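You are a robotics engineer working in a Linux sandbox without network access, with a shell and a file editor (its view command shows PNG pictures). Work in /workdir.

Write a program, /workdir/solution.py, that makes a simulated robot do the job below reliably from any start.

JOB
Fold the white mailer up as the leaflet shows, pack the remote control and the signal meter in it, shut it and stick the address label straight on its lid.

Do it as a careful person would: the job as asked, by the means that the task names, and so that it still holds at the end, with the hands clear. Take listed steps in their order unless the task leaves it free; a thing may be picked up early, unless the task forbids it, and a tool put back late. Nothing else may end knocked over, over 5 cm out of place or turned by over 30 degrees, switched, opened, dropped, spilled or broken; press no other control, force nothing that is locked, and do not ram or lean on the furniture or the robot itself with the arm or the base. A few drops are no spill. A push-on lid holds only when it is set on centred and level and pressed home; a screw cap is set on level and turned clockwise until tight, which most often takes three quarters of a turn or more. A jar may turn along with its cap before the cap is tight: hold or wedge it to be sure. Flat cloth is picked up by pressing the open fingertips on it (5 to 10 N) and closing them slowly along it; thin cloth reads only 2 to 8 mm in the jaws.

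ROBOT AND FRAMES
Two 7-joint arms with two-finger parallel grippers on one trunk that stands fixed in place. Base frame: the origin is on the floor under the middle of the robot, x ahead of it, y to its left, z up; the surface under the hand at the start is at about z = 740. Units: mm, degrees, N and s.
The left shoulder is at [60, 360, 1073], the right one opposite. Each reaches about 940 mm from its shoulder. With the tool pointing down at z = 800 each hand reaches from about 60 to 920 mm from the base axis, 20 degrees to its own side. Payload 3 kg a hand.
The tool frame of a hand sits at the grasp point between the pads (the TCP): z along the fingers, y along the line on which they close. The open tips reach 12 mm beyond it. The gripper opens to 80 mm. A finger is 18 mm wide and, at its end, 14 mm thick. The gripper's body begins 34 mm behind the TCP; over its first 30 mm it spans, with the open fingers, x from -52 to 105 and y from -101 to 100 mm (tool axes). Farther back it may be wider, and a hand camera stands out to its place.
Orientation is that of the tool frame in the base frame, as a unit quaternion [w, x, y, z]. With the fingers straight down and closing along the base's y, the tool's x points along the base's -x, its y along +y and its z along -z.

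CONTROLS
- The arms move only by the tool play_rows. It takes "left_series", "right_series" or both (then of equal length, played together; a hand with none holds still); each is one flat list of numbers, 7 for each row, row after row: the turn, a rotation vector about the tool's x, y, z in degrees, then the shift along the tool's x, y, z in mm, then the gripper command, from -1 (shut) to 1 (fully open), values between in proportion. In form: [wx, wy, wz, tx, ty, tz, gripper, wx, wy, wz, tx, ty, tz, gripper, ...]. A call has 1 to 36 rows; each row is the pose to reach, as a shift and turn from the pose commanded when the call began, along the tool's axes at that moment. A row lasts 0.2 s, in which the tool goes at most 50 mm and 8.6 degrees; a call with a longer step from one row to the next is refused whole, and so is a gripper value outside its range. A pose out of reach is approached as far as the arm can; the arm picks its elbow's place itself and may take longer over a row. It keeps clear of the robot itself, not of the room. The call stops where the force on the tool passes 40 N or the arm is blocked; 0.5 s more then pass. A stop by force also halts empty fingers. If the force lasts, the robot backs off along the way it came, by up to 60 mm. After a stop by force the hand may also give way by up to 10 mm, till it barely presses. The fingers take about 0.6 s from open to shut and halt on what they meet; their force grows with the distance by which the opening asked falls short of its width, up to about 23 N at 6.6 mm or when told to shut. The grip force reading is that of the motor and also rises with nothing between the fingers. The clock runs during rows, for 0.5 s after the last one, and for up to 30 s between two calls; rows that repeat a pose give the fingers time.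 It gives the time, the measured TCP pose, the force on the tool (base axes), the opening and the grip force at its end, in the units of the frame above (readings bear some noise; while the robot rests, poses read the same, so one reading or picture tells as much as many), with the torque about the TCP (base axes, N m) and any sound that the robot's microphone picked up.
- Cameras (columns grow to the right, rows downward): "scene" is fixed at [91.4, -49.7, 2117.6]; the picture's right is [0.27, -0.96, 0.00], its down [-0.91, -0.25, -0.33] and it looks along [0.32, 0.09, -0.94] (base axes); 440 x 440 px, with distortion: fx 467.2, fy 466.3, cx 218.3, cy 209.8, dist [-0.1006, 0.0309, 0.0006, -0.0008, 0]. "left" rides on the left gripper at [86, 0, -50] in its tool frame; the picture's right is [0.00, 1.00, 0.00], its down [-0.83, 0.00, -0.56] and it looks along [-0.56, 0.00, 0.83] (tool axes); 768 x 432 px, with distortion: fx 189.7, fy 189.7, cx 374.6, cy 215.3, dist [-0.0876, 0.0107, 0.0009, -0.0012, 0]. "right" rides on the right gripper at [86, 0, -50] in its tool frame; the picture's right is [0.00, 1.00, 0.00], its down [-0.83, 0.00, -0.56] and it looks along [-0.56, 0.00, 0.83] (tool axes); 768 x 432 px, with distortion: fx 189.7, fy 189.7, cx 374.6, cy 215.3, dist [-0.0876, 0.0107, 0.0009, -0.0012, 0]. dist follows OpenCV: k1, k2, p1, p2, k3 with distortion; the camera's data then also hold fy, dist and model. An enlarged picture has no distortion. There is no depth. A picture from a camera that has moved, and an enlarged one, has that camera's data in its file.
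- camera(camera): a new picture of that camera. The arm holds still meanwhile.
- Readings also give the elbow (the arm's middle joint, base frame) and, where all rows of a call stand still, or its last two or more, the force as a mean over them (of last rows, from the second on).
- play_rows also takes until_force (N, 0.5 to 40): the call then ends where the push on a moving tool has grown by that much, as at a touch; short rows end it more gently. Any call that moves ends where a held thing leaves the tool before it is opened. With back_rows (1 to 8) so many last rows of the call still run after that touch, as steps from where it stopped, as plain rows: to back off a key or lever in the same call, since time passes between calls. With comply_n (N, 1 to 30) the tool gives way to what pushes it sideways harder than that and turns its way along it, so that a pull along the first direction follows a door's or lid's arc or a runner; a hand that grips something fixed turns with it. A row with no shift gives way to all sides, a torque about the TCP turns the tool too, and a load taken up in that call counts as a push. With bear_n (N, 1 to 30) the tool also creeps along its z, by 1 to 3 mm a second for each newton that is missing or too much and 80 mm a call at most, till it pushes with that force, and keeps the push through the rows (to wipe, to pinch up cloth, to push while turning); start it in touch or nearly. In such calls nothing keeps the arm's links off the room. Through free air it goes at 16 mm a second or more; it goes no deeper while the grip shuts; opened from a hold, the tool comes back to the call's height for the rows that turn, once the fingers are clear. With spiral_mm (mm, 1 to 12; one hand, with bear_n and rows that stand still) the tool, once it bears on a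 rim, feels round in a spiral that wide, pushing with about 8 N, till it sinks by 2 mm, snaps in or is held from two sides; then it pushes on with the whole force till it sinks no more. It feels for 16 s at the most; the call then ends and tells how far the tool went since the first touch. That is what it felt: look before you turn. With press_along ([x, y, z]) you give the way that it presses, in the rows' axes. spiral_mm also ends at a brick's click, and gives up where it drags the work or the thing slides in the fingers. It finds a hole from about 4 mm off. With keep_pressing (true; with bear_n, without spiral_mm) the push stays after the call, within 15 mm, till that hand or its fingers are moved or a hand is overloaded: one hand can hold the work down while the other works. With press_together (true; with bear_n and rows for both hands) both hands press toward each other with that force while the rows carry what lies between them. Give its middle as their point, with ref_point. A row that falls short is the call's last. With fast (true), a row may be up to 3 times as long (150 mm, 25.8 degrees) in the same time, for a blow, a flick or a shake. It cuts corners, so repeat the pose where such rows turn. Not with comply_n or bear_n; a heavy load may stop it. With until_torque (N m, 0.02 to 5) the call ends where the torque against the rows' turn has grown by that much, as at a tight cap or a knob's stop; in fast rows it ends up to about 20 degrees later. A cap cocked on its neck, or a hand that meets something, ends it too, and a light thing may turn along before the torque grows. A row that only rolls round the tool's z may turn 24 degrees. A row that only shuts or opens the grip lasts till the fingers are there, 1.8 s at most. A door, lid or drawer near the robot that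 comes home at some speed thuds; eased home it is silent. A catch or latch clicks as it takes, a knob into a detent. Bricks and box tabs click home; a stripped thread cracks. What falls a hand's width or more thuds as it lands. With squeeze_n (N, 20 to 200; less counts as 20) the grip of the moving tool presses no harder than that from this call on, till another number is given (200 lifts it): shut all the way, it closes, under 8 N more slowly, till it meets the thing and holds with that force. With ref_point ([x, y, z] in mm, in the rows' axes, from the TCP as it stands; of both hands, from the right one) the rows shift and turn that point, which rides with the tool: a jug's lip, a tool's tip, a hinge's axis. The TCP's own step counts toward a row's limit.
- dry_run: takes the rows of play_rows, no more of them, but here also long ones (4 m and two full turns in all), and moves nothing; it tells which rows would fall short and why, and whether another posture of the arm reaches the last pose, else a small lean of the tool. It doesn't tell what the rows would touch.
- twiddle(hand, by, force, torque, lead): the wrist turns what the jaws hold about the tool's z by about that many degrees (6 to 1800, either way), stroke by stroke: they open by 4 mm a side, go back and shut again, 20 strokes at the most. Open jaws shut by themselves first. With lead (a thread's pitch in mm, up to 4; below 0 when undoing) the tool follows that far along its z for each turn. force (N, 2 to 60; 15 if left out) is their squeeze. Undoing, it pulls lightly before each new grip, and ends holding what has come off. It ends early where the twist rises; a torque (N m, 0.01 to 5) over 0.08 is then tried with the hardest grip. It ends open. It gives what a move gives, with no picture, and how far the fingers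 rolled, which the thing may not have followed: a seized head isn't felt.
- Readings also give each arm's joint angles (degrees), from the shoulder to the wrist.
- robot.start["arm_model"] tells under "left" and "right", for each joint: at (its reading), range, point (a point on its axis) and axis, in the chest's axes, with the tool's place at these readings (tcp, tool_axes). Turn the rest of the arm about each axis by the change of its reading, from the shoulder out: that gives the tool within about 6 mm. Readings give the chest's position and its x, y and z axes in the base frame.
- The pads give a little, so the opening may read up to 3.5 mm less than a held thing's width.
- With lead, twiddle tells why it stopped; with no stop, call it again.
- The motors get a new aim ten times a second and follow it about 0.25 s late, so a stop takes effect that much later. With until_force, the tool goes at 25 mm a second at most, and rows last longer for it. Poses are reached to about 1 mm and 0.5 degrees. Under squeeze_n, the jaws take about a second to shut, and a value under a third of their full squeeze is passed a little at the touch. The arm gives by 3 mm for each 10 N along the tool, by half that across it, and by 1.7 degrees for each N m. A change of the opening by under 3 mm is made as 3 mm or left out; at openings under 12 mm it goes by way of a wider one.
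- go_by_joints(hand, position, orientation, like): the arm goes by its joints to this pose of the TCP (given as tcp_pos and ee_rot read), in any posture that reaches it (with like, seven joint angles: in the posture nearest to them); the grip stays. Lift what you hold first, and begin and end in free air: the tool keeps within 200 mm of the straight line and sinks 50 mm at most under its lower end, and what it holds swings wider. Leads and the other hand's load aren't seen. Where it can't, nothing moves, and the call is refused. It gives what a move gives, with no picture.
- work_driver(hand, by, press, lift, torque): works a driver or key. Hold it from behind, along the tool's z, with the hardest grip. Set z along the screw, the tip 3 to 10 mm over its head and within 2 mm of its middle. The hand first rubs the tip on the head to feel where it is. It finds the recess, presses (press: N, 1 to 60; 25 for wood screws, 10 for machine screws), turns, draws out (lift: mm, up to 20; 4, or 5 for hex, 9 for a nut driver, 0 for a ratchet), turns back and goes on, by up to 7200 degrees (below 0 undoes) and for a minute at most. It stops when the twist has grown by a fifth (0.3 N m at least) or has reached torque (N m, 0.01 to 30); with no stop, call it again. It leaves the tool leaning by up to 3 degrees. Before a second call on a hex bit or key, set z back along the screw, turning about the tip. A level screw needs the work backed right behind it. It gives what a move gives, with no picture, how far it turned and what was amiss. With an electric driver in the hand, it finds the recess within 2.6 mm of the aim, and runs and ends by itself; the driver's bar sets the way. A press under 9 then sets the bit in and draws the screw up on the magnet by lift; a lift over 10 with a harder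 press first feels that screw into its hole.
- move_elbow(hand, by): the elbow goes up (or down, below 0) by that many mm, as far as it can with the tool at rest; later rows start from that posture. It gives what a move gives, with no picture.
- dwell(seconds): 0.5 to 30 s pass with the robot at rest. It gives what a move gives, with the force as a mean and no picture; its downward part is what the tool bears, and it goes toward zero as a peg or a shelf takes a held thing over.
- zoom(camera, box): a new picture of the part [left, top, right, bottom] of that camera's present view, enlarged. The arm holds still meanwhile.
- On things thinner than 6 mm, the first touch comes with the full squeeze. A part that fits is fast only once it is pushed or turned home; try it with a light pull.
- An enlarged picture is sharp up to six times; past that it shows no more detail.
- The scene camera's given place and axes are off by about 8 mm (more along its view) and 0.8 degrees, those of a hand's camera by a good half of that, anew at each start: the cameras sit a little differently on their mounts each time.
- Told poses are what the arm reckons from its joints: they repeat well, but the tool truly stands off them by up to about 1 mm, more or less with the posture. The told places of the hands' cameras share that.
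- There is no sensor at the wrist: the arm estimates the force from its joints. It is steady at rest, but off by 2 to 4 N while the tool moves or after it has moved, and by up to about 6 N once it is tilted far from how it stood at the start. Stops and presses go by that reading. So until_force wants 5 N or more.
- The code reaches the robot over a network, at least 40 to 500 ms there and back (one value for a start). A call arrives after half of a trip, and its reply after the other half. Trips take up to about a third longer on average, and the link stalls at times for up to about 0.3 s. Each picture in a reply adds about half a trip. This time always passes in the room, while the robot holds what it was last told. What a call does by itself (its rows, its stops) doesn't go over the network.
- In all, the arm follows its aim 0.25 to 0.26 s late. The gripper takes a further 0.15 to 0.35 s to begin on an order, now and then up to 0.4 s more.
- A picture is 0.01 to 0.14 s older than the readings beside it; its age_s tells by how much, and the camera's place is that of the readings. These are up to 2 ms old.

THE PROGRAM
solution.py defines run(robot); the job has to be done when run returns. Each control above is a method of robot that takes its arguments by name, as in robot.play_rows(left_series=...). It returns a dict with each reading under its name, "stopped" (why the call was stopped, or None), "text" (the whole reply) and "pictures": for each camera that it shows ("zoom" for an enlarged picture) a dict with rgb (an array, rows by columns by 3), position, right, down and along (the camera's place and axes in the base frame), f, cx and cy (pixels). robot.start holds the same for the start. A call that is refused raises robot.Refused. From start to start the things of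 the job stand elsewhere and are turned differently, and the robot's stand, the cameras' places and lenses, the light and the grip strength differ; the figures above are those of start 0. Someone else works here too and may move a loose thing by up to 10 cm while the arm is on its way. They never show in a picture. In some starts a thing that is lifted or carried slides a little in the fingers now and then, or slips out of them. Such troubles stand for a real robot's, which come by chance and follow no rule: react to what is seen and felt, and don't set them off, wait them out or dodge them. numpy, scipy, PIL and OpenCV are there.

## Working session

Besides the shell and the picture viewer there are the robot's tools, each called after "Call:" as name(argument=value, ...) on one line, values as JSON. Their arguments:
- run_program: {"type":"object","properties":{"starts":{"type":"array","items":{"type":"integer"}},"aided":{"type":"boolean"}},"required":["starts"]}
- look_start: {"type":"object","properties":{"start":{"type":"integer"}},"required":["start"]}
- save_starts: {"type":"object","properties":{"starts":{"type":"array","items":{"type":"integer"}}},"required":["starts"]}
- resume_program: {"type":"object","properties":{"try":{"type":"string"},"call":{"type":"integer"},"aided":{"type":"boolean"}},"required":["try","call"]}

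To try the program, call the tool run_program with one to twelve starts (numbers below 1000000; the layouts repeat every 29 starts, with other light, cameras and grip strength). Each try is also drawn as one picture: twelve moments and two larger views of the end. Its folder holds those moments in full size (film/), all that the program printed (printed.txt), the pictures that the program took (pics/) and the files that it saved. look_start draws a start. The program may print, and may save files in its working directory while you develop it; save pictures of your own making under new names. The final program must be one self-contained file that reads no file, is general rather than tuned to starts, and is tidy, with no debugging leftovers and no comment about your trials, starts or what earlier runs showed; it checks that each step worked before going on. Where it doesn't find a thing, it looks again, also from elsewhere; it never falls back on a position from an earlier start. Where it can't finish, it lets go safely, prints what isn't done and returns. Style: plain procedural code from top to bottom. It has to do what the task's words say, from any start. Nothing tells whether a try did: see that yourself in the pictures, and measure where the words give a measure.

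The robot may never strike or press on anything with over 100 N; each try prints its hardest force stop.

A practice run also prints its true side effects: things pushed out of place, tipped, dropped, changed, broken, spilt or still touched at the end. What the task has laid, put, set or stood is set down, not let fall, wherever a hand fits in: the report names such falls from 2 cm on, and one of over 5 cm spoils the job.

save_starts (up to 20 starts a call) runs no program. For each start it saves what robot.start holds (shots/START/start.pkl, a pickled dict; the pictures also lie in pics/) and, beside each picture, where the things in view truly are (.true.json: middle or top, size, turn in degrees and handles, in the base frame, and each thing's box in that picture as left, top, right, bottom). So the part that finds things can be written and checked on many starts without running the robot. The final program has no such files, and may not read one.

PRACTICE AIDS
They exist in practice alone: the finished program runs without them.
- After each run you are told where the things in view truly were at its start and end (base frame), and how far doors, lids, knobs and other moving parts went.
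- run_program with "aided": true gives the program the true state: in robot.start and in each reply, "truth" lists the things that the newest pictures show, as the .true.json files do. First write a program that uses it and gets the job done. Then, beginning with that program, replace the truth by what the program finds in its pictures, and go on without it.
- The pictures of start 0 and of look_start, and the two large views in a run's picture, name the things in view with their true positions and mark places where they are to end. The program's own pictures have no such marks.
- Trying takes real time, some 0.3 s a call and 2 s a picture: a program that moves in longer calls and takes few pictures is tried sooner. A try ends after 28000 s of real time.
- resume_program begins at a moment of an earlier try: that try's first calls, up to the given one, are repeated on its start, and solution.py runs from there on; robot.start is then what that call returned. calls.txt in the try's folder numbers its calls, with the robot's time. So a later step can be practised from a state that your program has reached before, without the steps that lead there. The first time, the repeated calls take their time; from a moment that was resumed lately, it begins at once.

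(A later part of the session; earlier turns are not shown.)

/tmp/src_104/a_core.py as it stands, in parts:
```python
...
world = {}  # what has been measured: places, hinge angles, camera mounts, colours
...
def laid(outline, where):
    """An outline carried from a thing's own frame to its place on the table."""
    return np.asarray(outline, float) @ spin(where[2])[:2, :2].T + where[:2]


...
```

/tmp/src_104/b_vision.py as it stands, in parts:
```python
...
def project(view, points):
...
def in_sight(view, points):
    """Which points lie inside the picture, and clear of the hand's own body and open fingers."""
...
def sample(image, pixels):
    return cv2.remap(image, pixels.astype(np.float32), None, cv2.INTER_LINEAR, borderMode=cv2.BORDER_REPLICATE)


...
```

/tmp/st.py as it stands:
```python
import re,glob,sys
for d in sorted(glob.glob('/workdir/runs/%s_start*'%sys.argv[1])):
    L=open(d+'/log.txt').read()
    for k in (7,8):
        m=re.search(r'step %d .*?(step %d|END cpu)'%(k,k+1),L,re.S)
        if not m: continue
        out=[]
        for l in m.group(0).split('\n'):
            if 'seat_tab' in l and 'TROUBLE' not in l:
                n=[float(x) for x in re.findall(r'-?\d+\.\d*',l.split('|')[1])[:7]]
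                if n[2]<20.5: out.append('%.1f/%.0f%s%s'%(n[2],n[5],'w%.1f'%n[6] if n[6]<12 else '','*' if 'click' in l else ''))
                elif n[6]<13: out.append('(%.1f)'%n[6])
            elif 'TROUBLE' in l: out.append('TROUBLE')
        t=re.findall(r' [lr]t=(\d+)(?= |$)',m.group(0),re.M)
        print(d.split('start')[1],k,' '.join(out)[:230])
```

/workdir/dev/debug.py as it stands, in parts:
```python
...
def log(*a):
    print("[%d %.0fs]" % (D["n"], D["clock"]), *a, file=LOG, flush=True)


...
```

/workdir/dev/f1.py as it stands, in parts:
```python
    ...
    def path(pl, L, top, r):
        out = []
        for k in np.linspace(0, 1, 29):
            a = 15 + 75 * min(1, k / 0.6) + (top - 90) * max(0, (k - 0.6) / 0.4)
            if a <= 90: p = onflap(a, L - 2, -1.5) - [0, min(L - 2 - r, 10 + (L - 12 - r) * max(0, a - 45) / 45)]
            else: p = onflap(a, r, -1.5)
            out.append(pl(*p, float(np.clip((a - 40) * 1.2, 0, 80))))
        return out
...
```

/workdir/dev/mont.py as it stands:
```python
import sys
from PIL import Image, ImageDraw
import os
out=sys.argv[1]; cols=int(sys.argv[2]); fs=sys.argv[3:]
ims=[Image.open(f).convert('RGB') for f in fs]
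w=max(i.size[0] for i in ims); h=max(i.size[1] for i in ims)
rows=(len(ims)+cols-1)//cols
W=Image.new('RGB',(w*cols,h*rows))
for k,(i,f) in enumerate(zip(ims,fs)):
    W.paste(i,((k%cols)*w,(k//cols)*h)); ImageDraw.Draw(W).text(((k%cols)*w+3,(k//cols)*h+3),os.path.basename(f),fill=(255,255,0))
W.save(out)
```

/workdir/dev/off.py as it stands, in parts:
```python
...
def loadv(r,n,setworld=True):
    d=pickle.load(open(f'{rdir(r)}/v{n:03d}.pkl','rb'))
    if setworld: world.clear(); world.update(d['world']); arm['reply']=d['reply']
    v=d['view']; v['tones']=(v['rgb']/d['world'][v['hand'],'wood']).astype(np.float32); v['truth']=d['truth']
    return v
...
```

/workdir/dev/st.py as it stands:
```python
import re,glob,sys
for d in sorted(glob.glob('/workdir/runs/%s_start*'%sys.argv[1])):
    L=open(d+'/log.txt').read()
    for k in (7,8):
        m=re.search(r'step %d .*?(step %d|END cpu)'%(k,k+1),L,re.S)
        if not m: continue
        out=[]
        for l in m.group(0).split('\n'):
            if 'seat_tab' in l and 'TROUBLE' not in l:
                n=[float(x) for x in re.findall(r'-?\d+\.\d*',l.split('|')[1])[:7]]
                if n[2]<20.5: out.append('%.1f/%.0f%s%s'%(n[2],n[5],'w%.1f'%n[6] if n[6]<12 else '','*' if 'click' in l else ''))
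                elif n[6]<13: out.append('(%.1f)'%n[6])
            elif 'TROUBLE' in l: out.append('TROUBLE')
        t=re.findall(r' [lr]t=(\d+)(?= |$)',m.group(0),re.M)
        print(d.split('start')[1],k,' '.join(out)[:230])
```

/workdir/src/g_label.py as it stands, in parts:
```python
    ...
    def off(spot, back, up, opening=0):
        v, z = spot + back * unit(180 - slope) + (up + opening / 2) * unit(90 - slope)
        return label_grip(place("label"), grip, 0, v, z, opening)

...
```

```bash
cd /workdir && tail -32 runs/107_start99/log.txt | cut -c1-260; tail -12 runs/107_start99/calls.txt | cut -c1-300; python dev/st.py 107
```

```text
[141 270s] #### step 2 creasing the tuck flap
[141 270s] == work_place cpu 1.3 flaps [525.7 255.3 257.9] -> [534. 240. -90.]
[142 277s] go_b bring_hands:757 | r [586.1 107.  248.4] F[ 0.  -0.5 -0.8] w80.0 q[  9  -3  -6 131   0  67   2]   
[143 280s] go_b bring_hands:761 | l [-264.3  121.3  199.5] F[ 2.1 -0.7  0.5] w80.0 q[-12  25   1 102   0  53 -81]   
[144 281s] play bring_hands:762 | l [-264.1  121.4  199.7] F[ 2.1 -0.9  0.5] w80.0 q[-12  25   1 102   0  53 -81] | r [585.7 107.2 248.4] F[-1.  -1.2 -0.9] w80.0 q[  9  -3  -6 131   0  67   2]   
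[145 281s] camera wide_view:401 {'camera': 'left'}
[145 281s] == find cpu 0.6 remote True 0.75 [700. 488. -70.]
[146 281s] zoom close_view:675 {'camera': 'left', 'box': [329, 85, 410, 229]}
[146 281s] == relocate cpu 0.7 remote moved 2.0 [701.8 487.5 -69.5] remote err uv[-1.7 -0.3] yaw 0.5 (age 0)
[147 284s] play pick_up:1443 | l [-264.5  123.8   75.5] F[0.3 0.3 0.3] w80.0 q[-12  37   1 103   0  40 -80]   
[148 284s] camera wide_view:401 {'camera': 'left'}
[148 284s] == find cpu 0.7 remote True 0.77 [700. 492. -70.]
[149 284s] zoom close_view:675 {'camera': 'left', 'box': [285, 70, 445, 314]}
[149 284s] == relocate cpu 0.7 remote moved 1.2 [702.8 488.1 -69.5] remote err uv[-1.4 -1.4] yaw 0.5 (age 0)
[150 287s] play pick_up:1452 | l [-264.8  124.8   31.9] F[0.7 0.  1.3] w62.0 q[-12  42   1 102  -1  36 -80]   
[151 288s] play pick_up:1453 | l [-264.9  123.9    5.5] F[0.7 0.6 1.4] w62.0 q[-12  45   1 100  -1  34 -80]   
[152 291s] play pick_up:1455 | l [-264.9  123.8    5.7] F[1.  0.4 2. ] w39.5 q[-12  45   1 100  -1  34 -80]   
[153 292s] play carry:1463 | l [-264.8  124.2   39.5] F[ 1.3 -0.  -1.7] w39.5 q[-12  41   1 102  -1  37 -80]   remote@[-266.8  124.    42. ]-147
[154 295s] play carry:1463 | l [-280.3  118.3  130.1] F[ 0.1 -0.4  0.9] w17.3 q[ -7  32  -6 103   5  46 -40] thud STOP row 13 (left hand): the held thing left the tool; the comma remote@[-280.  114.    8.]-107
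[154 295s] TROUBLE the remote slipped out of the fingers  make_ready:1150 park:1504 carry:1466
[155 297s] play recover:1828 | l [-280.5  118.2  130. ] F[-0.1 -0.8  0.9] w41.0 q[ -7  32  -6 103   5  46 -40]   
[156 299s] play lift_off:228 | l [-280.2  118.3  188. ] F[ 0.2 -0.6  2.1] w41.0 q[ -7  27  -7 102   4  52 -40]   
[157 301s] go_b bring_hands:757 | l [-157.3   90.7  247.6] F[1.7 0.4 1.3] w41.0 q[  2  20  -5 100   1  75  -4]   
[158 301s] REFUSED go_by_joints bring_hands:761 it found no way there; nothing moved
[159 302s] go_b bring_hands:761 | r [529.1  93.  268.1] F[-1.3 -1.3 -0.8] w80.0 q[ 12  -6  -2 132   0  65  10]   
[160 303s] go_b bring_hands:761 | r [475.2  71.2 267.5] F[-0.2 -0.6 -1.4] w80.0 q[ 15  -8   2 134   1  61  17]   
[161 304s] go_b bring_hands:761 | r [424.6  42.  268.1] F[-0.9 -0.9 -0.5] w80.0 q[ 22 -10   2 137   1  56  24]   
[162 305s] go_b bring_hands:761 | r [379.1   5.4 267.9] F[ 0.1 -2.3  0.1] w80.0 q[ 29 -12   3 140   1  51  31]   
[163 305s] REFUSED go_by_joints bring_hands:761 it found no way there; nothing moved
[164 305s] REFUSED go_by_joints bring_hands:761 it found no way there; nothing moved
[164 305s] TROUBLE the right arm found no way  run:1905 fold_box:1861 achieve:2076 achieve:1841 make_ready:1158 look:797 bring_hands:761 travel:280
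[164 305s] END cpu 24.139854058
150 286.6 s play_rows
151 288.5 s play_rows
152 290.8 s play_rows
153 291.9 s play_rows
154 295.4 s play_rows
155 297.3 s play_rows
156 298.9 s play_rows
157 300.7 s go_by_joints
158 301.9 s go_by_joints
159 303.0 s go_by_joints
160 304.1 s go_by_joints
161 305.3 s go_by_joints
103 7 (9.0) (9.2) 17.7/17w9.5 17.1/24w10.1 16.4/22* 16.0/21 15.8/21 15.5/20
103 8 (9.2) (9.5) 16.4/13w9.5* 15.6/21w9.5 15.6/20 15.4/23 15.5/20 15.5/22
7 7 (9.0) (9.7) 18.4/18w10.1 18.0/25w10.4 17.8/24 18.1/25 18.1/21 18.1/20 (9.0) (9.0) 18.5/15w9.4 18.0/25w9.4 17.9/24 17.9/22 18.0/20 18.0/23 (9.0) (9.0) 19.1/17w9.4 17.7/25w9.7 17.1/20 16.5/21* 16.1/21 15.8/22
7 8 (9.4) (10.1) 17.7/15w10.4 17.6/26w10.4 17.5/25 17.8/21 17.8/23 17.7/22 (9.4) (9.4) 16.0/10w9.7* 15.5/21w10.1 15.5/21 15.4/22 15.1/22 15.1/19
71 7 (8.9) (10.6) 19.3/15w10.3 19.2/25w10.3 18.7/23 18.5/24 18.3/21 18.1/24 (8.9) (9.1) 18.3/14w9.6 18.0/23w9.8 17.2/19 16.7/23* 16.4/20 16.1/22
71 8 (9.1) (10.1) 18.2/14w10.1 18.1/23w10.1 18.0/22 18.1/20 18.1/22 18.1/19 (9.1) (9.4) (9.4) (9.4) 15.7/10 15.5/16 15.6/15 15.6/17
78 7 (9.1) (9.1) 17.6/13w9.5 17.0/21w9.9 16.3/17* 15.8/22 15.8/19 15.6/21
78 8 (9.1) (9.5) 16.7/13w9.5* 15.8/22w9.5 15.7/22 15.6/21 15.7/21 15.7/24
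86 7 (9.2) (9.4) 17.5/17w9.9 16.8/24w10.1* 15.7/20 15.6/23 15.3/24 15.5/23
86 8 (9.2) (9.4) 16.5/9w9.7* 15.7/17w9.9 15.7/17 15.8/20 15.6/18 15.6/22
90 7 (9.2) (9.7) 17.9/15w10.0 17.0/24w10.8 16.5/21* 16.0/21 15.9/21 15.5/24
90 8 (9.2) (10.3) 18.3/17w10.3 18.2/25w10.5 18.1/24 18.1/22 18.2/20 18.1/22 (9.2) (9.5) 17.0/12w9.5* 16.1/23w9.5 16.1/22 15.9/22 16.0/20 15.7/22
```

```bash
cd /workdir && grep -n "look\|REFUSED\|####\|park\|make_ready\|work_place\|plan_slide" runs/107_start99/log.txt | cut -c1-200 | tail -40; grep -n "bring_hands:76" runs/107_start99/log.txt | tail -22 | head -14 | cut -c1-230; python dev/mont.py /tmp/m.png 2 runs/107_start95/pics/002_left.png runs/107_start95/pics/003_right.png runs/107_start95/pics/000_scene.png runs/107_start95/pics/011_right.png
```

```text
30:[18 22s] #### step 1 raising the front wall
31:[18 22s] == work_place cpu 1.6 front [473.6  93.  127.8] -> [ 526.  256. -100.]
60:[41 69s] == work_place cpu 1.7 front [473.5  93.2 127.8] -> [ 526.  256. -100.]
89:[64 114s] == work_place cpu 1.8 front [473.4  93.6 127.8] -> [ 526.  256. -100.]
109:[82 154s] == work_place cpu 1.7 front [484.3 189.2 184.4] -> [ 526.  256. -100.]
129:[100 196s] == work_place cpu 0.3 front [530.6 254.2 257.7] -> [530.6 254.2 257.7]
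172:[141 270s] #### step 2 creasing the tuck flap
173:[141 270s] == work_place cpu 1.3 flaps [525.7 255.3 257.9] -> [534. 240. -90.]
191:[154 295s] TROUBLE the remote slipped out of the fingers  make_ready:1150 park:1504 carry:1466
195:[158 301s] REFUSED go_by_joints bring_hands:761 it found no way there; nothing moved
200:[163 305s] REFUSED go_by_joints bring_hands:761 it found no way there; nothing moved
201:[164 305s] REFUSED go_by_joints bring_hands:761 it found no way there; nothing moved
202:[164 305s] TROUBLE the right arm found no way  run:1905 fold_box:1861 achieve:2076 achieve:1841 make_ready:1158 look:797 bring_hands:761 travel:280
91:[66 119s] go_b bring_hands:761 | r [-160.8   74.3  169.4] F[ 1.7  0.9 -1.8] w80.0 q[ 31  10   1 130   0  40  32]   
92:[67 122s] play bring_hands:762 | l [160.8 -73.5 169.9] F[-0.5  0.6  1. ] w0.0 q[  5 -13   9 158   4  34  12] | r [-160.9   74.2  169.7] F[ 1.4  1.1 -1.6] w0.0 q[ 31  10   1 130  -1  40  32]   
104:[79 152s] go_b bring_hands:761 | l [-38.4 -57.4 248. ] F[0.2 0.5 1.8] w0.0 q[ 17   1  -5 126   3  68  10]   
105:[80 154s] play bring_hands:762 | l [-38.9 -57.  247.8] F[0.9 0.1 1.2] w79.8 q[ 17   1  -5 126   3  68  10] | r [ -7.6 210.8 247.6] F[ 0.7 -1.3 -1.2] w80.0 q[ 30  16   4 106   8  70  31]   
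111:[84 160s] go_b bring_hands:761 | r [155.2  73.1 169.8] F[ 1.2 -1.7 -1.4] w80.0 q[ 62  11  -2 129   0  40  59]   
112:[85 162s] play bring_hands:762 | l [-155.2  -72.5  169.8] F[0.7 1.1 0.9] w0.0 q[  9  16   0 120   0  43   8] | r [155.3  72.8 170. ] F[ 1.1 -1.4 -1.8] w0.0 q[ 62  11  -2 129   0  40  59]   
124:[97 194s] go_b bring_hands:761 | l [-151.4   79.2  247.7] F[ 0.  -0.7  1.6] w0.0 q[  0  17  -3 104   0  74  -3]   
125:[98 196s] play bring_hands:762 | l [-151.2   78.9  247.7] F[ 0.7 -1.2  1.1] w80.0 q[  0  17  -3 104   0  74  -3] | r [115.1 125.7 248. ] F[-0.3  0.2 -1.4] w80.0 q[35 59  6 35  4 97 39]   
131:[102 204s] go_b bring_hands:761 | l [-60.2  30.4 159.9] F[0.1 0.2 1.1] w80.0 q[ -18   12   18  130   25   47 -121]   
132:[103 206s] play bring_hands:762 | l [-60.3  30.5 159.9] F[-0.   0.2  1. ] w80.0 q[ -18   12   18  130   25   47 -121] | r [  45.  -130.1  159.7] F[-1.6 -2.8 -1.1] w0.0 q[ 60  27   1 113  16  20 -32]   
167:[138 269s] go_b bring_hands:761 | r [110.5 128.5 247.8] F[-0.8 -1.  -1.4] w80.0 q[ 35  62   5  30   5 100  38]   
168:[139 270s] play bring_hands:762 | l [-153.8   70.7  247.7] F[-0.3  0.8  0.9] w80.0 q[  0  17  -3 104   0  74  -3] | r [110.1 128.6 247.9] F[-0.6 -1.  -0.9] w80.0 q[ 35  62   5  30   5 100  39]   
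175:[143 280s] go_b bring_hands:761 | l [-264.3  121.3  199.5] F[ 2.1 -0.7  0.5] w80.0 q[-12  25   1 102   0  53 -81]   
176:[144 281s] play bring_hands:762 | l [-264.1  121.4  199.7] F[ 2.1 -0.9  0.5] w80.0 q[-12  25   1 102   0  53 -81] | r [585.7 107.2 248.4] F[-1.  -1.2 -0.9] w80.0 q[  9  -3  -6 131   0  67   2]   
```

View /tmp/m.png

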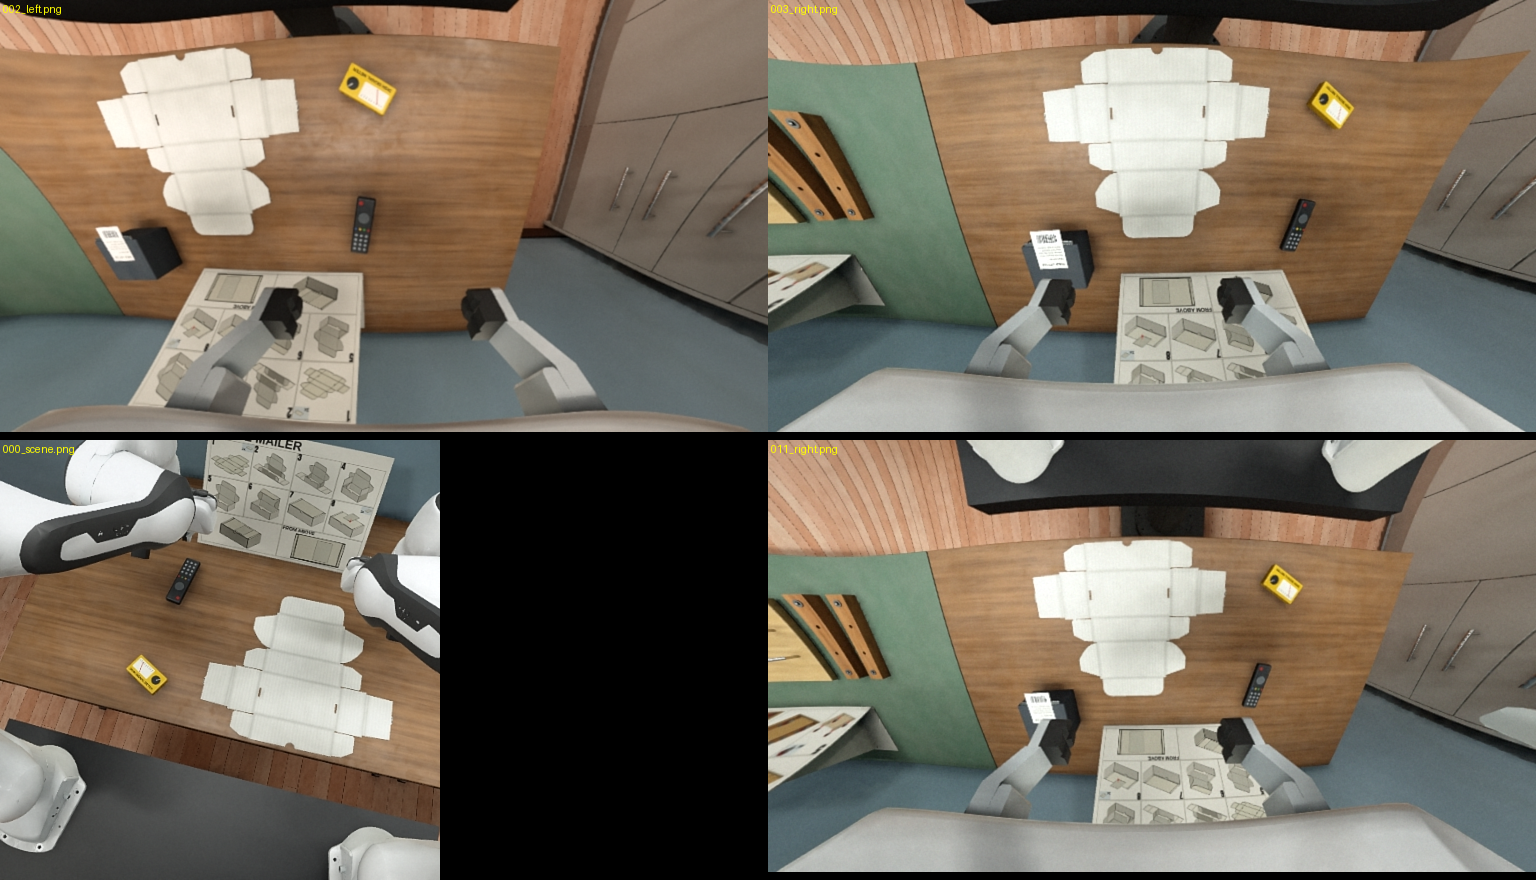

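```bash
cd /workdir && sed -n 95,300p src/b_vision.py
```

```text
    ray = rays(view, points)
    depth = np.maximum(ray[..., 2], 0.3 * np.hypot(ray[..., 0], ray[..., 1]) + 1e-6)
    x, y = ray[..., 0] / depth, ray[..., 1] / depth
    if "dist" in view:
        k1, k2, p1, p2, k3 = view["dist"]
        square = x * x + y * y
        scale = 1 + square * (k1 + square * (k2 + square * k3))
        x, y = (x * scale + 2 * p1 * x * y + p2 * (square + 2 * x * x),
                y * scale + 2 * p2 * x * y + p1 * (square + 2 * y * y))
    return np.stack([view["cx"] + view["f"] * x, view["cy"] + view.get("fy", view["f"]) * y], -1)


def in_sight(view, points):
    """Which points lie inside the picture, and clear of the hand's own body and open fingers."""
    x, y, z = np.moveaxis(rays(view, points), -1, 0)
    pixels = project(view, points)
    inside = np.all((pixels > 2) & (pixels < np.array(view["rgb"].shape[1::-1]) - 3), axis=-1)
    fingers = (y > 0.27 * z) & (abs(x) > 0.33 * z) & (abs(x) < 0.55 * z + y)
    return inside & (z > 0.33 * np.hypot(x, y)) & (y < 0.72 * z) & ~fingers


def sample(image, pixels):
    return cv2.remap(image, pixels.astype(np.float32), None, cv2.INTER_LINEAR, borderMode=cv2.BORDER_REPLICATE)


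def wide_view(hand):
    world[hand, "lens"] = as_view(hand, arm["robot"].camera(camera=hand)["pictures"][hand])
    return world[hand, "lens"]


def corners(shape):
    return np.vstack([origin + outline @ axes[:, :2].T + face * half * axes[:, 2]
                      for axes, origin, outline, half in shape.values() for face in (-1, 1)])


def silhouette(view, shape, scale=1.0):
    """The pixels that a shape covers."""
    mask = np.zeros([int(size * scale) for size in view["rgb"].shape[:2]], np.uint8)
    for axes, origin, outline, half in shape.values():
        faces = origin + outline @ axes[:, :2].T + np.array([-half, half])[:, None, None] * axes[:, 2]
        pixels = np.int32(((project(view, faces) + 0.5) * scale - 0.5) * 16)
        cv2.fillConvexPoly(mask, cv2.convexHull(pixels.reshape(-1, 2)), 1, shift=4)
    return mask


def outline_marks(view, shape):
    """Points of a shape that lie on its silhouette: plate, place in the plate, pixel, way out, pixels a mm."""
    mask = silhouette(view, shape)
    marks = []
    for name, (axes, origin, outline, half) in shape.items():
        points, normals = rim(outline)
        middle = origin + points @ axes.T
        pixels = project(view, middle)
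        run = project(view, middle + np.cross(normals, (0, 0, 1)) @ axes.T) - pixels
        out = run[:, ::-1] * (1, -1) / (np.linalg.norm(run, axis=1, keepdims=True) + 1e-9)
        out *= np.sign(np.sum(out * (project(view, middle + normals @ axes.T) - pixels), axis=1, keepdims=True))
        points[:, 2] = half * np.sign(np.sum(out * (project(view, middle + axes[:, 2]) - pixels), axis=1))
        edge = origin + points @ axes.T
        pixels = project(view, edge)
        scale = view["f"] / np.linalg.norm(edge - view["position"], axis=1)
        beyond = pixels[:, None] + out[:, None] * (1.5 + scale[:, None, None] * np.array([[0.5], [3.0]]))
        free = (sample(mask, np.round(beyond)).max(axis=1) == 0) & in_sight(view, edge)
        marks += [(name, *mark) for mark in zip(points[free], pixels[free], out[free], scale[free])]
    return [np.array(column) for column in zip(*marks)]


def edge_offsets(image, pixels, out, scale, reach):
    """How far out from each mark, in mm, the image falls most steeply, and by how much it falls there."""
    steps = np.linspace(-1, 1, 41) * (reach * scale[:, None] + 2.5)
    sideways = out[:, None, ::-1] * (1, -1) * scale[:, None, None]
    line = pixels[:, None] + steps[..., None] * out[:, None]
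    fall = sum(sample(image, line + k * sideways - out[:, None]) - sample(image, line + k * sideways + out[:, None])
               for k in (-1.5, 0, 1.5)) / 3
    best = np.argmax((fall * np.exp(-np.linspace(-0.8, 0.8, 41) ** 2))[:, 3:-3], axis=1) + 3
    rows = np.arange(len(best))
    near = best[:, None] + np.arange(-3, 4)
    weight = np.maximum(fall[rows[:, None], near] - 0.7 * fall[rows, best][:, None], 0) + 1e-9
    return np.sum(weight * steps[rows[:, None], near], axis=1) / weight.sum(axis=1) / scale, fall[rows, best]


def fit_edges(views, name, spread, reaches=(10, 6, 4, 2.5, 1.5, 1.5)):
    """Adjust the entries of world named in spread till the thing's outline lies on the edges in the views.

    Returns, for each plate, how many of its marks were looked for and how many lay on an edge.
    """
    keys = list(spread)
    before, sigma = np.array([world[key] for key in keys]), np.array([spread[key] for key in keys], float)
    images = [cv2.GaussianBlur(view["tones"] @ np.float32(COLOURS[name]), (0, 0), 0.8) for view in views]
    tally = {}
    for reach in reaches:
        shape = plates(name)
        seen = [(view, marks, *edge_offsets(image, *marks[2:], reach))
                for view, image in zip(views, images) if (marks := outline_marks(view, shape))]
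        if not seen:
            return {}
        offsets, falls = (np.concatenate([entry[k] for entry in seen]) for k in (2, 3))
        slopes = []
        for key in keys:
            world[key] += 0.1
            shape = plates(name)
            slope = []
            for view, (owners, points, pixels, out, scale), _, _ in seen:
                moved = np.empty_like(points)
                for plate, (axes, origin, _, _) in shape.items():
                    moved[owners == plate] = origin + points[owners == plate] @ axes.T
                slope.append(np.sum((project(view, moved) - pixels) * out, axis=1) / scale / 0.1)
            slopes.append(np.concatenate(slope))
            world[key] -= 0.1
        slopes = np.array(slopes).T
        now, step = np.array([world[key] for key in keys]), np.zeros(len(keys))
        for tolerance in np.array([1, 0.6, 0.4, 0.3]) * max(reach, 2):
            weight = np.clip(falls / 0.2 - 0.4, 0, 1) / (1 + ((offsets - slopes @ step) / tolerance) ** 2) ** 2
            step = np.linalg.solve(slopes.T * weight @ slopes + np.diag(sigma ** -2),
                                   slopes.T * weight @ offsets + (before - now) / sigma ** 2)
        world.update(zip(keys, now + step))
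        owners = np.concatenate([entry[1][0] for entry in seen])
        good = (abs(offsets - slopes @ step) < 1.5) & (falls > 0.12)
        tally = {plate: (np.sum(owners == plate), np.sum(good[owners == plate])) for plate in shape}
    return tally


def share(tally, *names):
    """The share of the marks of these plates, or of all, that lay on an edge."""
    sought, found = np.sum([(0, 0)] + [tally[name] for name in names or tally if name in tally], axis=0)
    return found / max(sought, 5)


def loose(name, mm, degrees):
    return {(name, "x"): mm, (name, "y"): mm, (name, "yaw"): degrees}


# ---------------------------------------------------------------- finding things on the table

CELL = 4.0
GRID = np.stack(np.meshgrid(np.arange(60, 1160, CELL), np.arange(-760, 840, CELL), indexing="ij"), -1)


def cells(points):
    """Column and row of the table's map for points (x, y)."""
    return ((np.asarray(points)[..., :2] - GRID[0, 0]) / CELL)[..., ::-1]


def likeness(tones, kind):
    """From 0 to 1: how much each pixel looks like a kind of surface."""
    red, green, blue = np.moveaxis(tones + 0.02, -1, 0)
    grey = np.clip(np.log(blue / red) / 0.2 - 1.25, 0, 1)
    if kind == "card":
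        return grey * np.clip(green / 0.4 - 3, 0, 1)
    if kind == "dark":
        return grey * np.clip(5 - red / 0.2, 0, 1)
    if kind == "yellow":
        return np.clip(np.log(green / blue) / 0.2 - 1.3, 0, 1)
    if kind == "wood":
        return np.clip(3 - np.maximum(abs(np.log(blue / red)), 2 * abs(np.log(green / red))) / 0.12, 0, 1)
    if kind == "shade":
        return np.clip(green / 4, 0, 1)
    return grey


def standing(*names):
    """The feeder and the leaflet as plates, a little larger than they are, and the drop in front of the table."""
    shape = {}
    if "floor" in names:
        shape["floor"] = (np.eye(3), np.array([world["edge"] + 8, 0, TABLE]), rectangle(-300, 0, -700, 700), 0)
    if "label" in names:
        shape["feeder"] = (spin(world["label", "yaw"]), point(0, 0, 40, place("label")), rectangle(-70, 70, -50, 110), 42)
    if "leaflet" in names:
        shape["leaflet"] = (spin(world["leaflet", "yaw"]) @ turn((1, 0, 0), 54), point(0, 0, 0, place("leaflet")),
                            rectangle(-220, 220, 0, 340), 8)
    return shape


def table_map(views, kind, height, behind=()):
    """A map of a level plane over the table: the mean likeness in the views that show it, one half where none does."""
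    points = np.dstack([GRID, np.full(GRID.shape[:2], TABLE + height)])
    total, weight = np.full(GRID.shape[:2], 0.5e-6), 1e-6
    for view in views:
        steepness = (view["position"][2] - TABLE) / np.linalg.norm(points - view["position"], axis=-1)
        pixels = project(view, points)
        trust = in_sight(view, points) * steepness ** 4 * (sample(silhouette(view, standing(*behind)), pixels) == 0)
        total += trust * likeness(sample(view["tones"], pixels), kind)
        weight += trust
    return np.float32(total / weight)


def stencil(outlines, yaw, grow=0, radius=300):
    """Outlines turned by yaw and grown by some mm, drawn round the middle of a square of map cells."""
    size = int(radius / CELL)
    mask = np.zeros((2 * size + 1, 2 * size + 1), np.uint8)
    for outline in outlines:
        cv2.fillPoly(mask, [np.int32((laid(outline, (0, 0, yaw))[:, ::-1] / CELL + size) * 16)], 1, shift=4)
    if grow:
        mask = cv2.distanceTransform(1 - mask, cv2.DIST_L2, 5) <= grow / CELL
    return np.float32(mask)


def best_match(terms, yaws, radius, allowed=True):
    """The place where the sum of some terms (map, weight, outlines, rim's breadth or 0 for the inside) is highest."""
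    best = (-np.inf, None)
    for yaw in yaws:
        score = 0
        for image, weight, outlines, breadth in terms:
            mask = stencil(outlines, yaw, radius=radius)
            if breadth:
                mask = stencil(outlines, yaw, breadth, radius) - mask
            score = score + weight * cv2.filter2D(image, -1, mask / mask.sum())
```

```bash
cd /workdir && sed -n 55,94p src/b_vision.py; sed -n 300,449p src/b_vision.py; cat dev/off.py | head -50
```

```text
        found[panel] = (parent_axes @ fold, origin + parent_axes @ (crease - fold @ crease), outline, 1.5)
    return found


def rim(outline, spacing=5):
    """Points along an outline, and the direction out of it at each."""
    ahead = np.roll(outline, -1, axis=0)
    sense = np.sign(np.sum(outline[:, 0] * ahead[:, 1] - outline[:, 1] * ahead[:, 0]))
    points, normals = [], []
    for start, step in zip(outline, ahead - outline):
        length = np.linalg.norm(step)
        count = int(length // spacing)
        for k in range(count):
            points.append([*(start + step * (k + 0.5) / count), 0])
            normals.append([sense * step[1] / length, -sense * step[0] / length, 0])
    return np.array(points), np.array(normals)


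# ---------------------------------------------------------------- pictures

def as_view(hand, picture):
    """A hand camera's picture, with the tool's axes and its colours as multiples of the table's."""
    axes = measured(hand)[1]
    view = dict(picture, hand=hand, tool=axes,
                lens=axes.T @ np.array([picture["right"], picture["down"], picture["along"]]).T)
    if (hand, "wood") not in world:
        grid = np.stack(np.meshgrid(np.arange(380, 700, 4.0), np.arange(-400, 450, 4.0), [TABLE]), -1)[:, :, 0]
        colours = sample(picture["rgb"], project(view, grid))[in_sight(view, grid)] + 1.0
        warmth = colours[:, 0] / colours[:, 2]
        world[hand, "wood"] = np.median(colours[warmth > np.percentile(warmth, 55)], axis=0)
    view["tones"] = (picture["rgb"] / world[hand, "wood"]).astype(np.float32)
    return view


def rays(view, points):
    mount = [world[view["hand"], k] for k in range(6)]
    return ((points - view["position"]) @ view["tool"] - mount[:3]) @ turn(mount[3:], 1) @ view["lens"]


def project(view, points):
            score = score + weight * cv2.filter2D(image, -1, mask / mask.sum())
        score = np.where(allowed, score, -np.inf)
        cell = np.unravel_index(np.argmax(score), score.shape)
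        if score[cell] > best[0]:
            best = (score[cell], (*GRID[cell], yaw))
    return best


BLANK = [panel[3] for panel in PANELS.values()]
FEEDER = rectangle(-60, 60, -20, 100)
LEAFLET = rectangle(-210, 210, 0, 195)


def footprint(name):
    length, breadth = SIZES[name][:2]
    return {"label": FEEDER, "leaflet": LEAFLET}.get(name, rectangle(-length / 2, length / 2, -breadth / 2, breadth / 2))


def covered(outlines, where, grow=0):
    """The cells of the map that some outlines cover at a place."""
    mask = np.zeros(GRID.shape[:2], np.uint8)
    for outline in outlines:
        cv2.fillPoly(mask, [np.int32(cells(laid(outline, where)) * 16)], 1, shift=4)
    return cv2.distanceTransform(1 - mask, cv2.DIST_L2, 5) <= grow / CELL


def find_table(views):
    """Note the two ends of the wooden top, and its front edge, where it gives way to the lighter floor."""
    wood = np.mean(table_map(views, "wood", 0)[abs(GRID[:, 0, 0] - 700) < 160], axis=0)
    gain, across = np.cumsum(wood - 0.3), GRID[0, :, 1]
    world["ends"] = (across[np.argmin(gain[across < 0])], across[np.argmax(gain)])
    ahead = (GRID[:, 0, 0] > 200) & (GRID[:, 0, 0] < 480)
    shade = table_map(views, "shade", 0)[ahead][:, abs(across - np.mean(world["ends"])) < 520]
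    world["edge"] = GRID[ahead][np.argmax(np.median(shade[:-4] - shade[4:], axis=1)) + 2, 0, 0]


def on_table(margin=0):
    return ((GRID[..., 0] > world["edge"] + margin) & (GRID[..., 0] < world["edge"] + 660 - margin)
            & (GRID[..., 1] > world["ends"][0] + margin) & (GRID[..., 1] < world["ends"][1] - margin))


def plan_view():
    """The outlines of the mailer's panels from above, in its own frame, as it is folded now."""
    outlines = []
    for axes, origin, outline, _ in plates("box").values():
        outlines.append(along_box(origin + outline @ axes[:, :2].T - point(0, 0, 0))[:, :2])
    return outlines


def find(views, name, near=None):
    """Search the views for a thing, anywhere or near a point, and note its place. Tells whether it was there."""
    allowed = on_table(-20)
    if near is not None:
        allowed = allowed & (np.linalg.norm(GRID - near[:2], axis=-1) < 170)
    if name == "box":
        card = table_map(views, "card", corners(plates("box"))[:, 2].mean() - TABLE)
        terms = [(card, 1, plan_view(), 0), (card, -1, plan_view(), 24)]
        yaws, radius, enough = range(-180, 180, 5), 320, 0.5
    elif name == "leaflet":
        paper = table_map(views, "grey", 0) * ~covered(plan_view(), place("box"), 6)
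        foot, beside = rectangle(-215, 215, 0, 40), rectangle(222, 260, 0, 40)
        terms = [(paper, 1, [foot], 0), (paper, -1, [-foot], 0), (paper, -0.3, [beside, beside * (-1, 1)], 0),
                 (table_map(views, "card", 0), 0.3, [foot + (0, 60)], 0)]
        yaws, radius, enough = range(-120, -59, 2), 280, 0.7
    elif name == "label":
        card, dark = table_map(views, "card", 75), table_map(views, "dark", 75)
        sheet, beside = rectangle(-30, 30, -42, 42), rectangle(36, 52, -10, 90)
        terms = [(card, 1, [sheet], 0), (card, -1, [sheet], 12),
                 (dark, 1, [beside, beside * (-1, 1), rectangle(-36, 36, 50, 90)], 0)]
        yaws, radius, enough = range(-180, 180, 5), 120, 1.2
    else:
        own, wood = (table_map(views, kind, 14, ("label", "leaflet"))
                     for kind in ("dark" if name == "remote" else "yellow", "wood"))
        body = [footprint(name)]
        terms = [(own, 1, body, 0), (own, -1, body, 20), (wood, -0.5, body, 0)]
        yaws, radius, enough = range(-90, 90, 5), 100, 0.3 if name == "remote" else 0.25
        allowed = allowed & ~covered(plan_view(), place("box"), 0 if world["front"] < 60 else 12)
    score, where = best_match(terms, yaws, radius, allowed)
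    world[name, "score"] = score
    if score > enough:
        set_place(name, where)
    return score > enough


def close_view(hand, name, margin=30):
    """An enlarged picture of a thing, from where the hand is."""
    position, axes = measured(hand)
    lens = dict(world[hand, "lens"], position=position + axes @ CAMERA, tool=axes)
    points = corners(plates(name))
    pixels = project(lens, points)
    border = margin * lens["f"] / np.linalg.norm(points - lens["position"], axis=1).min()
    size = np.array(lens["rgb"].shape[1::-1])
    low = np.clip(pixels.min(axis=0) - border, 0, size - 60)
    high = np.clip(pixels.max(axis=0) + border, low + 60, size)
    box = [int(number) for number in (*low, *high)]
    return as_view(hand, arm["robot"].zoom(camera=hand, box=box)["pictures"]["zoom"])


def tones_over(hand, us, vs, z):
    """The red, green and blue that a hand's camera sees over a level rectangle of the mailer's frame."""
    view = close_view(hand, "box")
    grid = np.stack(np.meshgrid(np.arange(*us), np.arange(*vs), [z]), -1)[:, :, 0]
    pixels = project(view, point(0, 0, 0) + grid @ spin(world["box", "yaw"]).T)
    return sample(view["tones"], pixels).reshape(-1, 3).T


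def shadow(view, height):
    """The outlines of the mailer's panels as a view shows them against a level plane, from the mailer's origin."""
    eye, outlines = view["position"], []
    for axes, origin, outline, _ in plates("box").values():
        ray = origin + outline @ axes[:, :2].T - eye
        outlines.append(eye[:2] + ray[:, :2] * (TABLE + height - eye[2]) / ray[:, 2:] - place("box")[:2])
    return outlines


def find_folded(views, mm, yaws, hinge, angles):
    """Search at once for the place of the mailer as it is folded, and for the angle of one of its hinges."""
    maps = [(2 * table_map([view], "grey", 30, ("label", "leaflet")) - 1) * on_table() for view in views]
    allowed = np.linalg.norm(GRID - place("box")[:2], axis=-1) < mm
    best = (-np.inf,)
    for world["box", "yaw"] in world["box", "yaw"] + yaws:
        for world[hinge] in angles:
            score = sum(cv2.filter2D(image, -1, stencil(shadow(view, 30), 0)) for view, image in zip(views, maps))
            best = max(best, (score[allowed].max(), *GRID[allowed][score[allowed].argmax()], world["box", "yaw"], world[hinge]))
    set_place("box", best[1:4])
    world[hinge] = float(best[4])


def search(views, choices):
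    """Set each of some entries of world in turn to the choice at which the mailer best covers the card in the views."""
    scores = []
    for view in views:
        size = tuple(int(length * 0.25) for length in view["rgb"].shape[1::-1])
        grey = cv2.resize(likeness(view["tones"], "grey"), size, interpolation=cv2.INTER_AREA)
        area = (np.linalg.norm(view["position"] - point(0, 0, 0)) / (0.25 * view["f"])) ** 2
        card = cv2.resize(likeness(view["tones"], "card"), size, interpolation=cv2.INTER_AREA)
        grey = np.where(silhouette(view, standing("floor"), 0.25), card, grey)
        scores.append(np.where(silhouette(view, standing("label", "leaflet"), 0.25), -0.5, 2 * grey - 1) * area)
    for key, values in choices.items():
        expected, totals = world[key], []
        for world[key] in values:
            shape = plates("box")
            totals.append(sum(np.sum(score * silhouette(view, shape, 0.25)) for view, score in zip(views, scores))
                          - 4 * abs(world[key] - expected))
        world[key] = float(values[np.argmax(totals)])


def round_about(mm, degrees):
    """Choices for the mailer's place, in steps from the present one."""
    return {key: world[key] + step * np.arange(-4, 5) for key, step in loose("box", mm, degrees).items()}
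import sys,time,glob,pickle
exec(compile(''.join(open(f).read() for f in sorted(glob.glob('/workdir/src/[a-h]_*.py'))),'sol','exec'))
np.set_printoptions(precision=1,suppress=True,linewidth=200)
THING = {"box": "white mailer", "remote": "remote control", "meter": "signal meter", "label": "address label"}
def rdir(r): return glob.glob(f'/workdir/runs/{r}')[0] if glob.glob(f'/workdir/runs/{r}') else glob.glob(f'/workdir/runs/{r}*')[0]
def loadv(r,n,setworld=True):
    d=pickle.load(open(f'{rdir(r)}/v{n:03d}.pkl','rb'))
    if setworld: world.clear(); world.update(d['world']); arm['reply']=d['reply']
    v=d['view']; v['tones']=(v['rgb']/d['world'][v['hand'],'wood']).astype(np.float32); v['truth']=d['truth']
    return v
def loads(r,k):
    d=pickle.load(open(f'{rdir(r)}/state{k:02d}.pkl','rb')); world.clear(); world.update(d['world']); arm.update(d['arm']); return d
def err(name,T):
    t=T[THING[name]]; d=(place(name)[:2]-t['centre'][:2])@spin(t['yaw'])[:2,:2]
    return np.r_[d,wrap(world[name,'yaw']-t['yaw'],360 if name in('box','label') else 180)]
def draw(v,name,img=None,col=(255,0,0)):
    img=np.ascontiguousarray(v['rgb']).copy() if img is None else img
    for axes,origin,outline,half in plates(name).values():
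        P=origin+outline@axes[:,:2].T
        Q=np.vstack([np.linspace(a,b,6) for a,b in zip(P,np.roll(P,-1,0))])
        cv2.polylines(img,[np.int32(project(v,Q)*16)],True,col,1,cv2.LINE_AA,4)
    return img
def sheet(imgs,path,cols=2,h=430):
    imgs=[cv2.resize(i,(int(i.shape[1]*h/i.shape[0]),h),interpolation=cv2.INTER_AREA) for i in imgs]; w=max(i.shape[1] for i in imgs)
    imgs=[np.pad(i,((0,0),(0,w-i.shape[1]),(0,0))) for i in imgs]; imgs+=[imgs[0]*0]*(-len(imgs)%cols)
    cv2.imwrite(path,np.vstack([np.hstack(imgs[k:k+cols]) for k in range(0,len(imgs),cols)])[...,::-1])
```

```bash
cd /workdir && cat > /tmp/t.py <<'E'
exec(open('/workdir/dev/off.py').read())
import os
rows=[]
seen=set()
for d in sorted(glob.glob('/workdir/runs/*_start*'),reverse=True):
    s=d.split('start')[1]
    if s in seen or not os.path.exists(d+'/v002.pkl') or not os.path.exists(d+'/v003.pkl'): continue
    seen.add(s)
    r=os.path.basename(d)
    out=[]
    for n in (2,3):
        try: v=loadv(r,n)
        except Exception as e: continue
        T=v['truth']
        if not T or 'white mailer' not in T: continue
        t=T['white mailer']; where=(*t['centre'][:2],t['yaw'])
        g=np.stack(np.meshgrid(np.arange(-80,80,4.),np.arange(-100,250,4.)),-1).reshape(-1,2)
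        P=np.c_[laid(g,where),np.full(len(g),743)][None]
        ok=in_sight(v,P)[0]
        c=np.median(sample(v['rgb'],project(v,P))[0][ok],axis=0)
        w=world[v['hand'],'wood']; tn=c/w+0.02
        out.append('%s wood%s card%s g%.2f b/r%.2f'%(v['hand'][0],w.astype(int),c.astype(int),tn[1],np.log(tn[2]/tn[0])))
    rows.append((int(s),' | '.join(out)))
for s,o in sorted(rows): print(s,o)
E
python /tmp/t.py
```

```text
0 l wood[110  77  51] card[194 190 183] g2.49 b/r0.70 | r wood[98 66 42] card[178 172 163] g2.63 b/r0.75
1 l wood[93 63 38] card[181 176 162] g2.81 b/r0.78 | r wood[95 61 36] card[186 176 159] g2.91 b/r0.81
2 l wood[154 112  80] card[253 249 243] g2.24 b/r0.61 | r wood[114  93  71] card[185 202 205] g2.19 b/r0.57
3 l wood[87 58 34] card[158 149 134] g2.59 b/r0.77 | r wood[88 64 41] card[154 157 144] g2.47 b/r0.69
4 l wood[115  84  57] card[197 193 181] g2.32 b/r0.61 | r wood[97 69 45] card[174 174 167] g2.54 b/r0.72
5 l wood[97 66 43] card[170 165 157] g2.52 b/r0.73 | r wood[107  68  43] card[187 171 159] g2.53 b/r0.74
6 l wood[146 107  77] card[238 233 225] g2.20 b/r0.58 | r wood[135  96  68] card[222 213 206] g2.24 b/r0.61
7 l wood[115  80  53] card[194 186 176] g2.35 b/r0.67 | r wood[114  82  69] card[195 195 234] g2.40 b/r0.68
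8 l wood[157 112  79] card[254 254 253] g2.29 b/r0.68 | r wood[124  88  60] card[224 219 212] g2.51 b/r0.67
9 l wood[105  78  55] card[180 184 178] g2.38 b/r0.63 | r wood[108  76  50] card[189 187 177] g2.48 b/r0.70
10 l wood[131  92  58] card[209 201 184] g2.20 b/r0.68 | r wood[137  97  62] card[228 222 205] g2.31 b/r0.68
11 l wood[132  96  60] card[215 215 192] g2.26 b/r0.67 | r wood[117  87  61] card[189 191 184] g2.22 b/r0.62
12 l wood[107  76  50] card[196 191 180] g2.53 b/r0.67 | r wood[103  74  50] card[190 191 187] g2.60 b/r0.70
13 l wood[81 58 39] card[157 161 158] g2.80 b/r0.73 | r wood[79 56 37] card[154 156 153] g2.81 b/r0.75
14 l wood[85 59 39] card[163 160 156] g2.73 b/r0.73 | r wood[109  77  53] card[211 209 207] g2.73 b/r0.70
15 l wood[137  97  62] card[252 248 231] g2.58 b/r0.70 | r wood[128  90  55] card[234 228 209] g2.55 b/r0.73
16 l wood[118  85  54] card[193 193 177] g2.29 b/r0.69 | r wood[104  79  50] card[173 184 177] g2.35 b/r0.75
17 l wood[122  86  58] card[200 194 185] g2.28 b/r0.66 | r wood[149 103  67] card[254 244 229] g2.39 b/r0.69
18 l wood[125  89  64] card[226 221 218] g2.50 b/r0.63 | r wood[112  81  57] card[204 202 199] g2.51 b/r0.65
19 l wood[96 66 39] card[168 164 146] g2.50 b/r0.75 | r wood[103  67  38] card[185 174 153] g2.62 b/r0.80
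20 l wood[92 64 42] card[174 170 163] g2.68 b/r0.71 | r wood[105  73  48] card[196 192 185] g2.65 b/r0.72
21 l wood[122  87  55] card[205 200 184] g2.32 b/r0.68 | r wood[136  98  62] card[227 222 204] g2.29 b/r0.67
22 l wood[105  73  48] card[173 171 164] g2.36 b/r0.72 | r wood[101  69  46] card[169 165 159] g2.41 b/r0.72
23 l wood[103  74  51] card[190 189 188] g2.57 b/r0.69 | r wood[109  78  54] card[201 202 199] g2.61 b/r0.69
24 l wood[128  95  70] card[207 205 202] g2.18 b/r0.57 | r wood[137  99  72] card[218 211 204] g2.15 b/r0.57
25 l wood[93 66 49] card[180 180 182] g2.75 b/r0.65 | r wood[81 58 43] card[159 161 164] g2.80 b/r0.66
26 l wood[80 55 37] card[168 167 162] g3.06 b/r0.73 | r wood[89 60 39] card[183 178 174] g2.99 b/r0.77
27 l wood[122  83  54] card[219 211 199] g2.56 b/r0.71 | r wood[112  72  44] card[206 190 175] g2.66 b/r0.77
28 l wood[101  73  53] card[179 178 180] g2.46 b/r0.65 | r wood[110  80  59] card[190 190 193] g2.40 b/r0.63
59 l wood[105  66  43] card[203 184 172] g2.81 b/r0.72 | r wood[98 66 43] card[190 185 176] g2.82 b/r0.74
64 l wood[123  84  52] card[210 197 177] g2.37 b/r0.68 | r wood[111  79  50] card[189 185 171] g2.36 b/r0.69
71 l wood[96 70 45] card[176 176 165] g2.53 b/r0.69 | r wood[120  87  56] card[220 220 208] g2.55 b/r0.70
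73 l wood[95 81 57] card[184 217 226] g2.70 b/r0.71 | r wood[103  70  43] card[199 193 183] g2.78 b/r0.78
78 l wood[116  88  65] card[210 214 216] g2.45 b/r0.60 | r wood[117  87  63] card[215 216 213] g2.50 b/r0.60
86 l wood[149 108  74] card[235 229 217] g2.14 b/r0.61 | r wood[176 130  92] card[255 254 254] g1.97 b/r0.64
90 l wood[108  81  55] card[184 191 184] g2.38 b/r0.67 | r wood[102  70  45] card[173 163 148] g2.35 b/r0.66
95 l wood[130  93  61] card[237 228 213] g2.47 b/r0.64 | r wood[127  94  62] card[229 231 220] g2.48 b/r0.67
99 l wood[102  71  48] card[185 179 173] g2.54 b/r0.68 | r wood[116  83  58] card[220 218 214] g2.65 b/r0.66
103 l wood[104  72  48] card[171 166 157] g2.33 b/r0.68 | r wood[95 67 43] card[159 160 152] g2.41 b/r0.74
```

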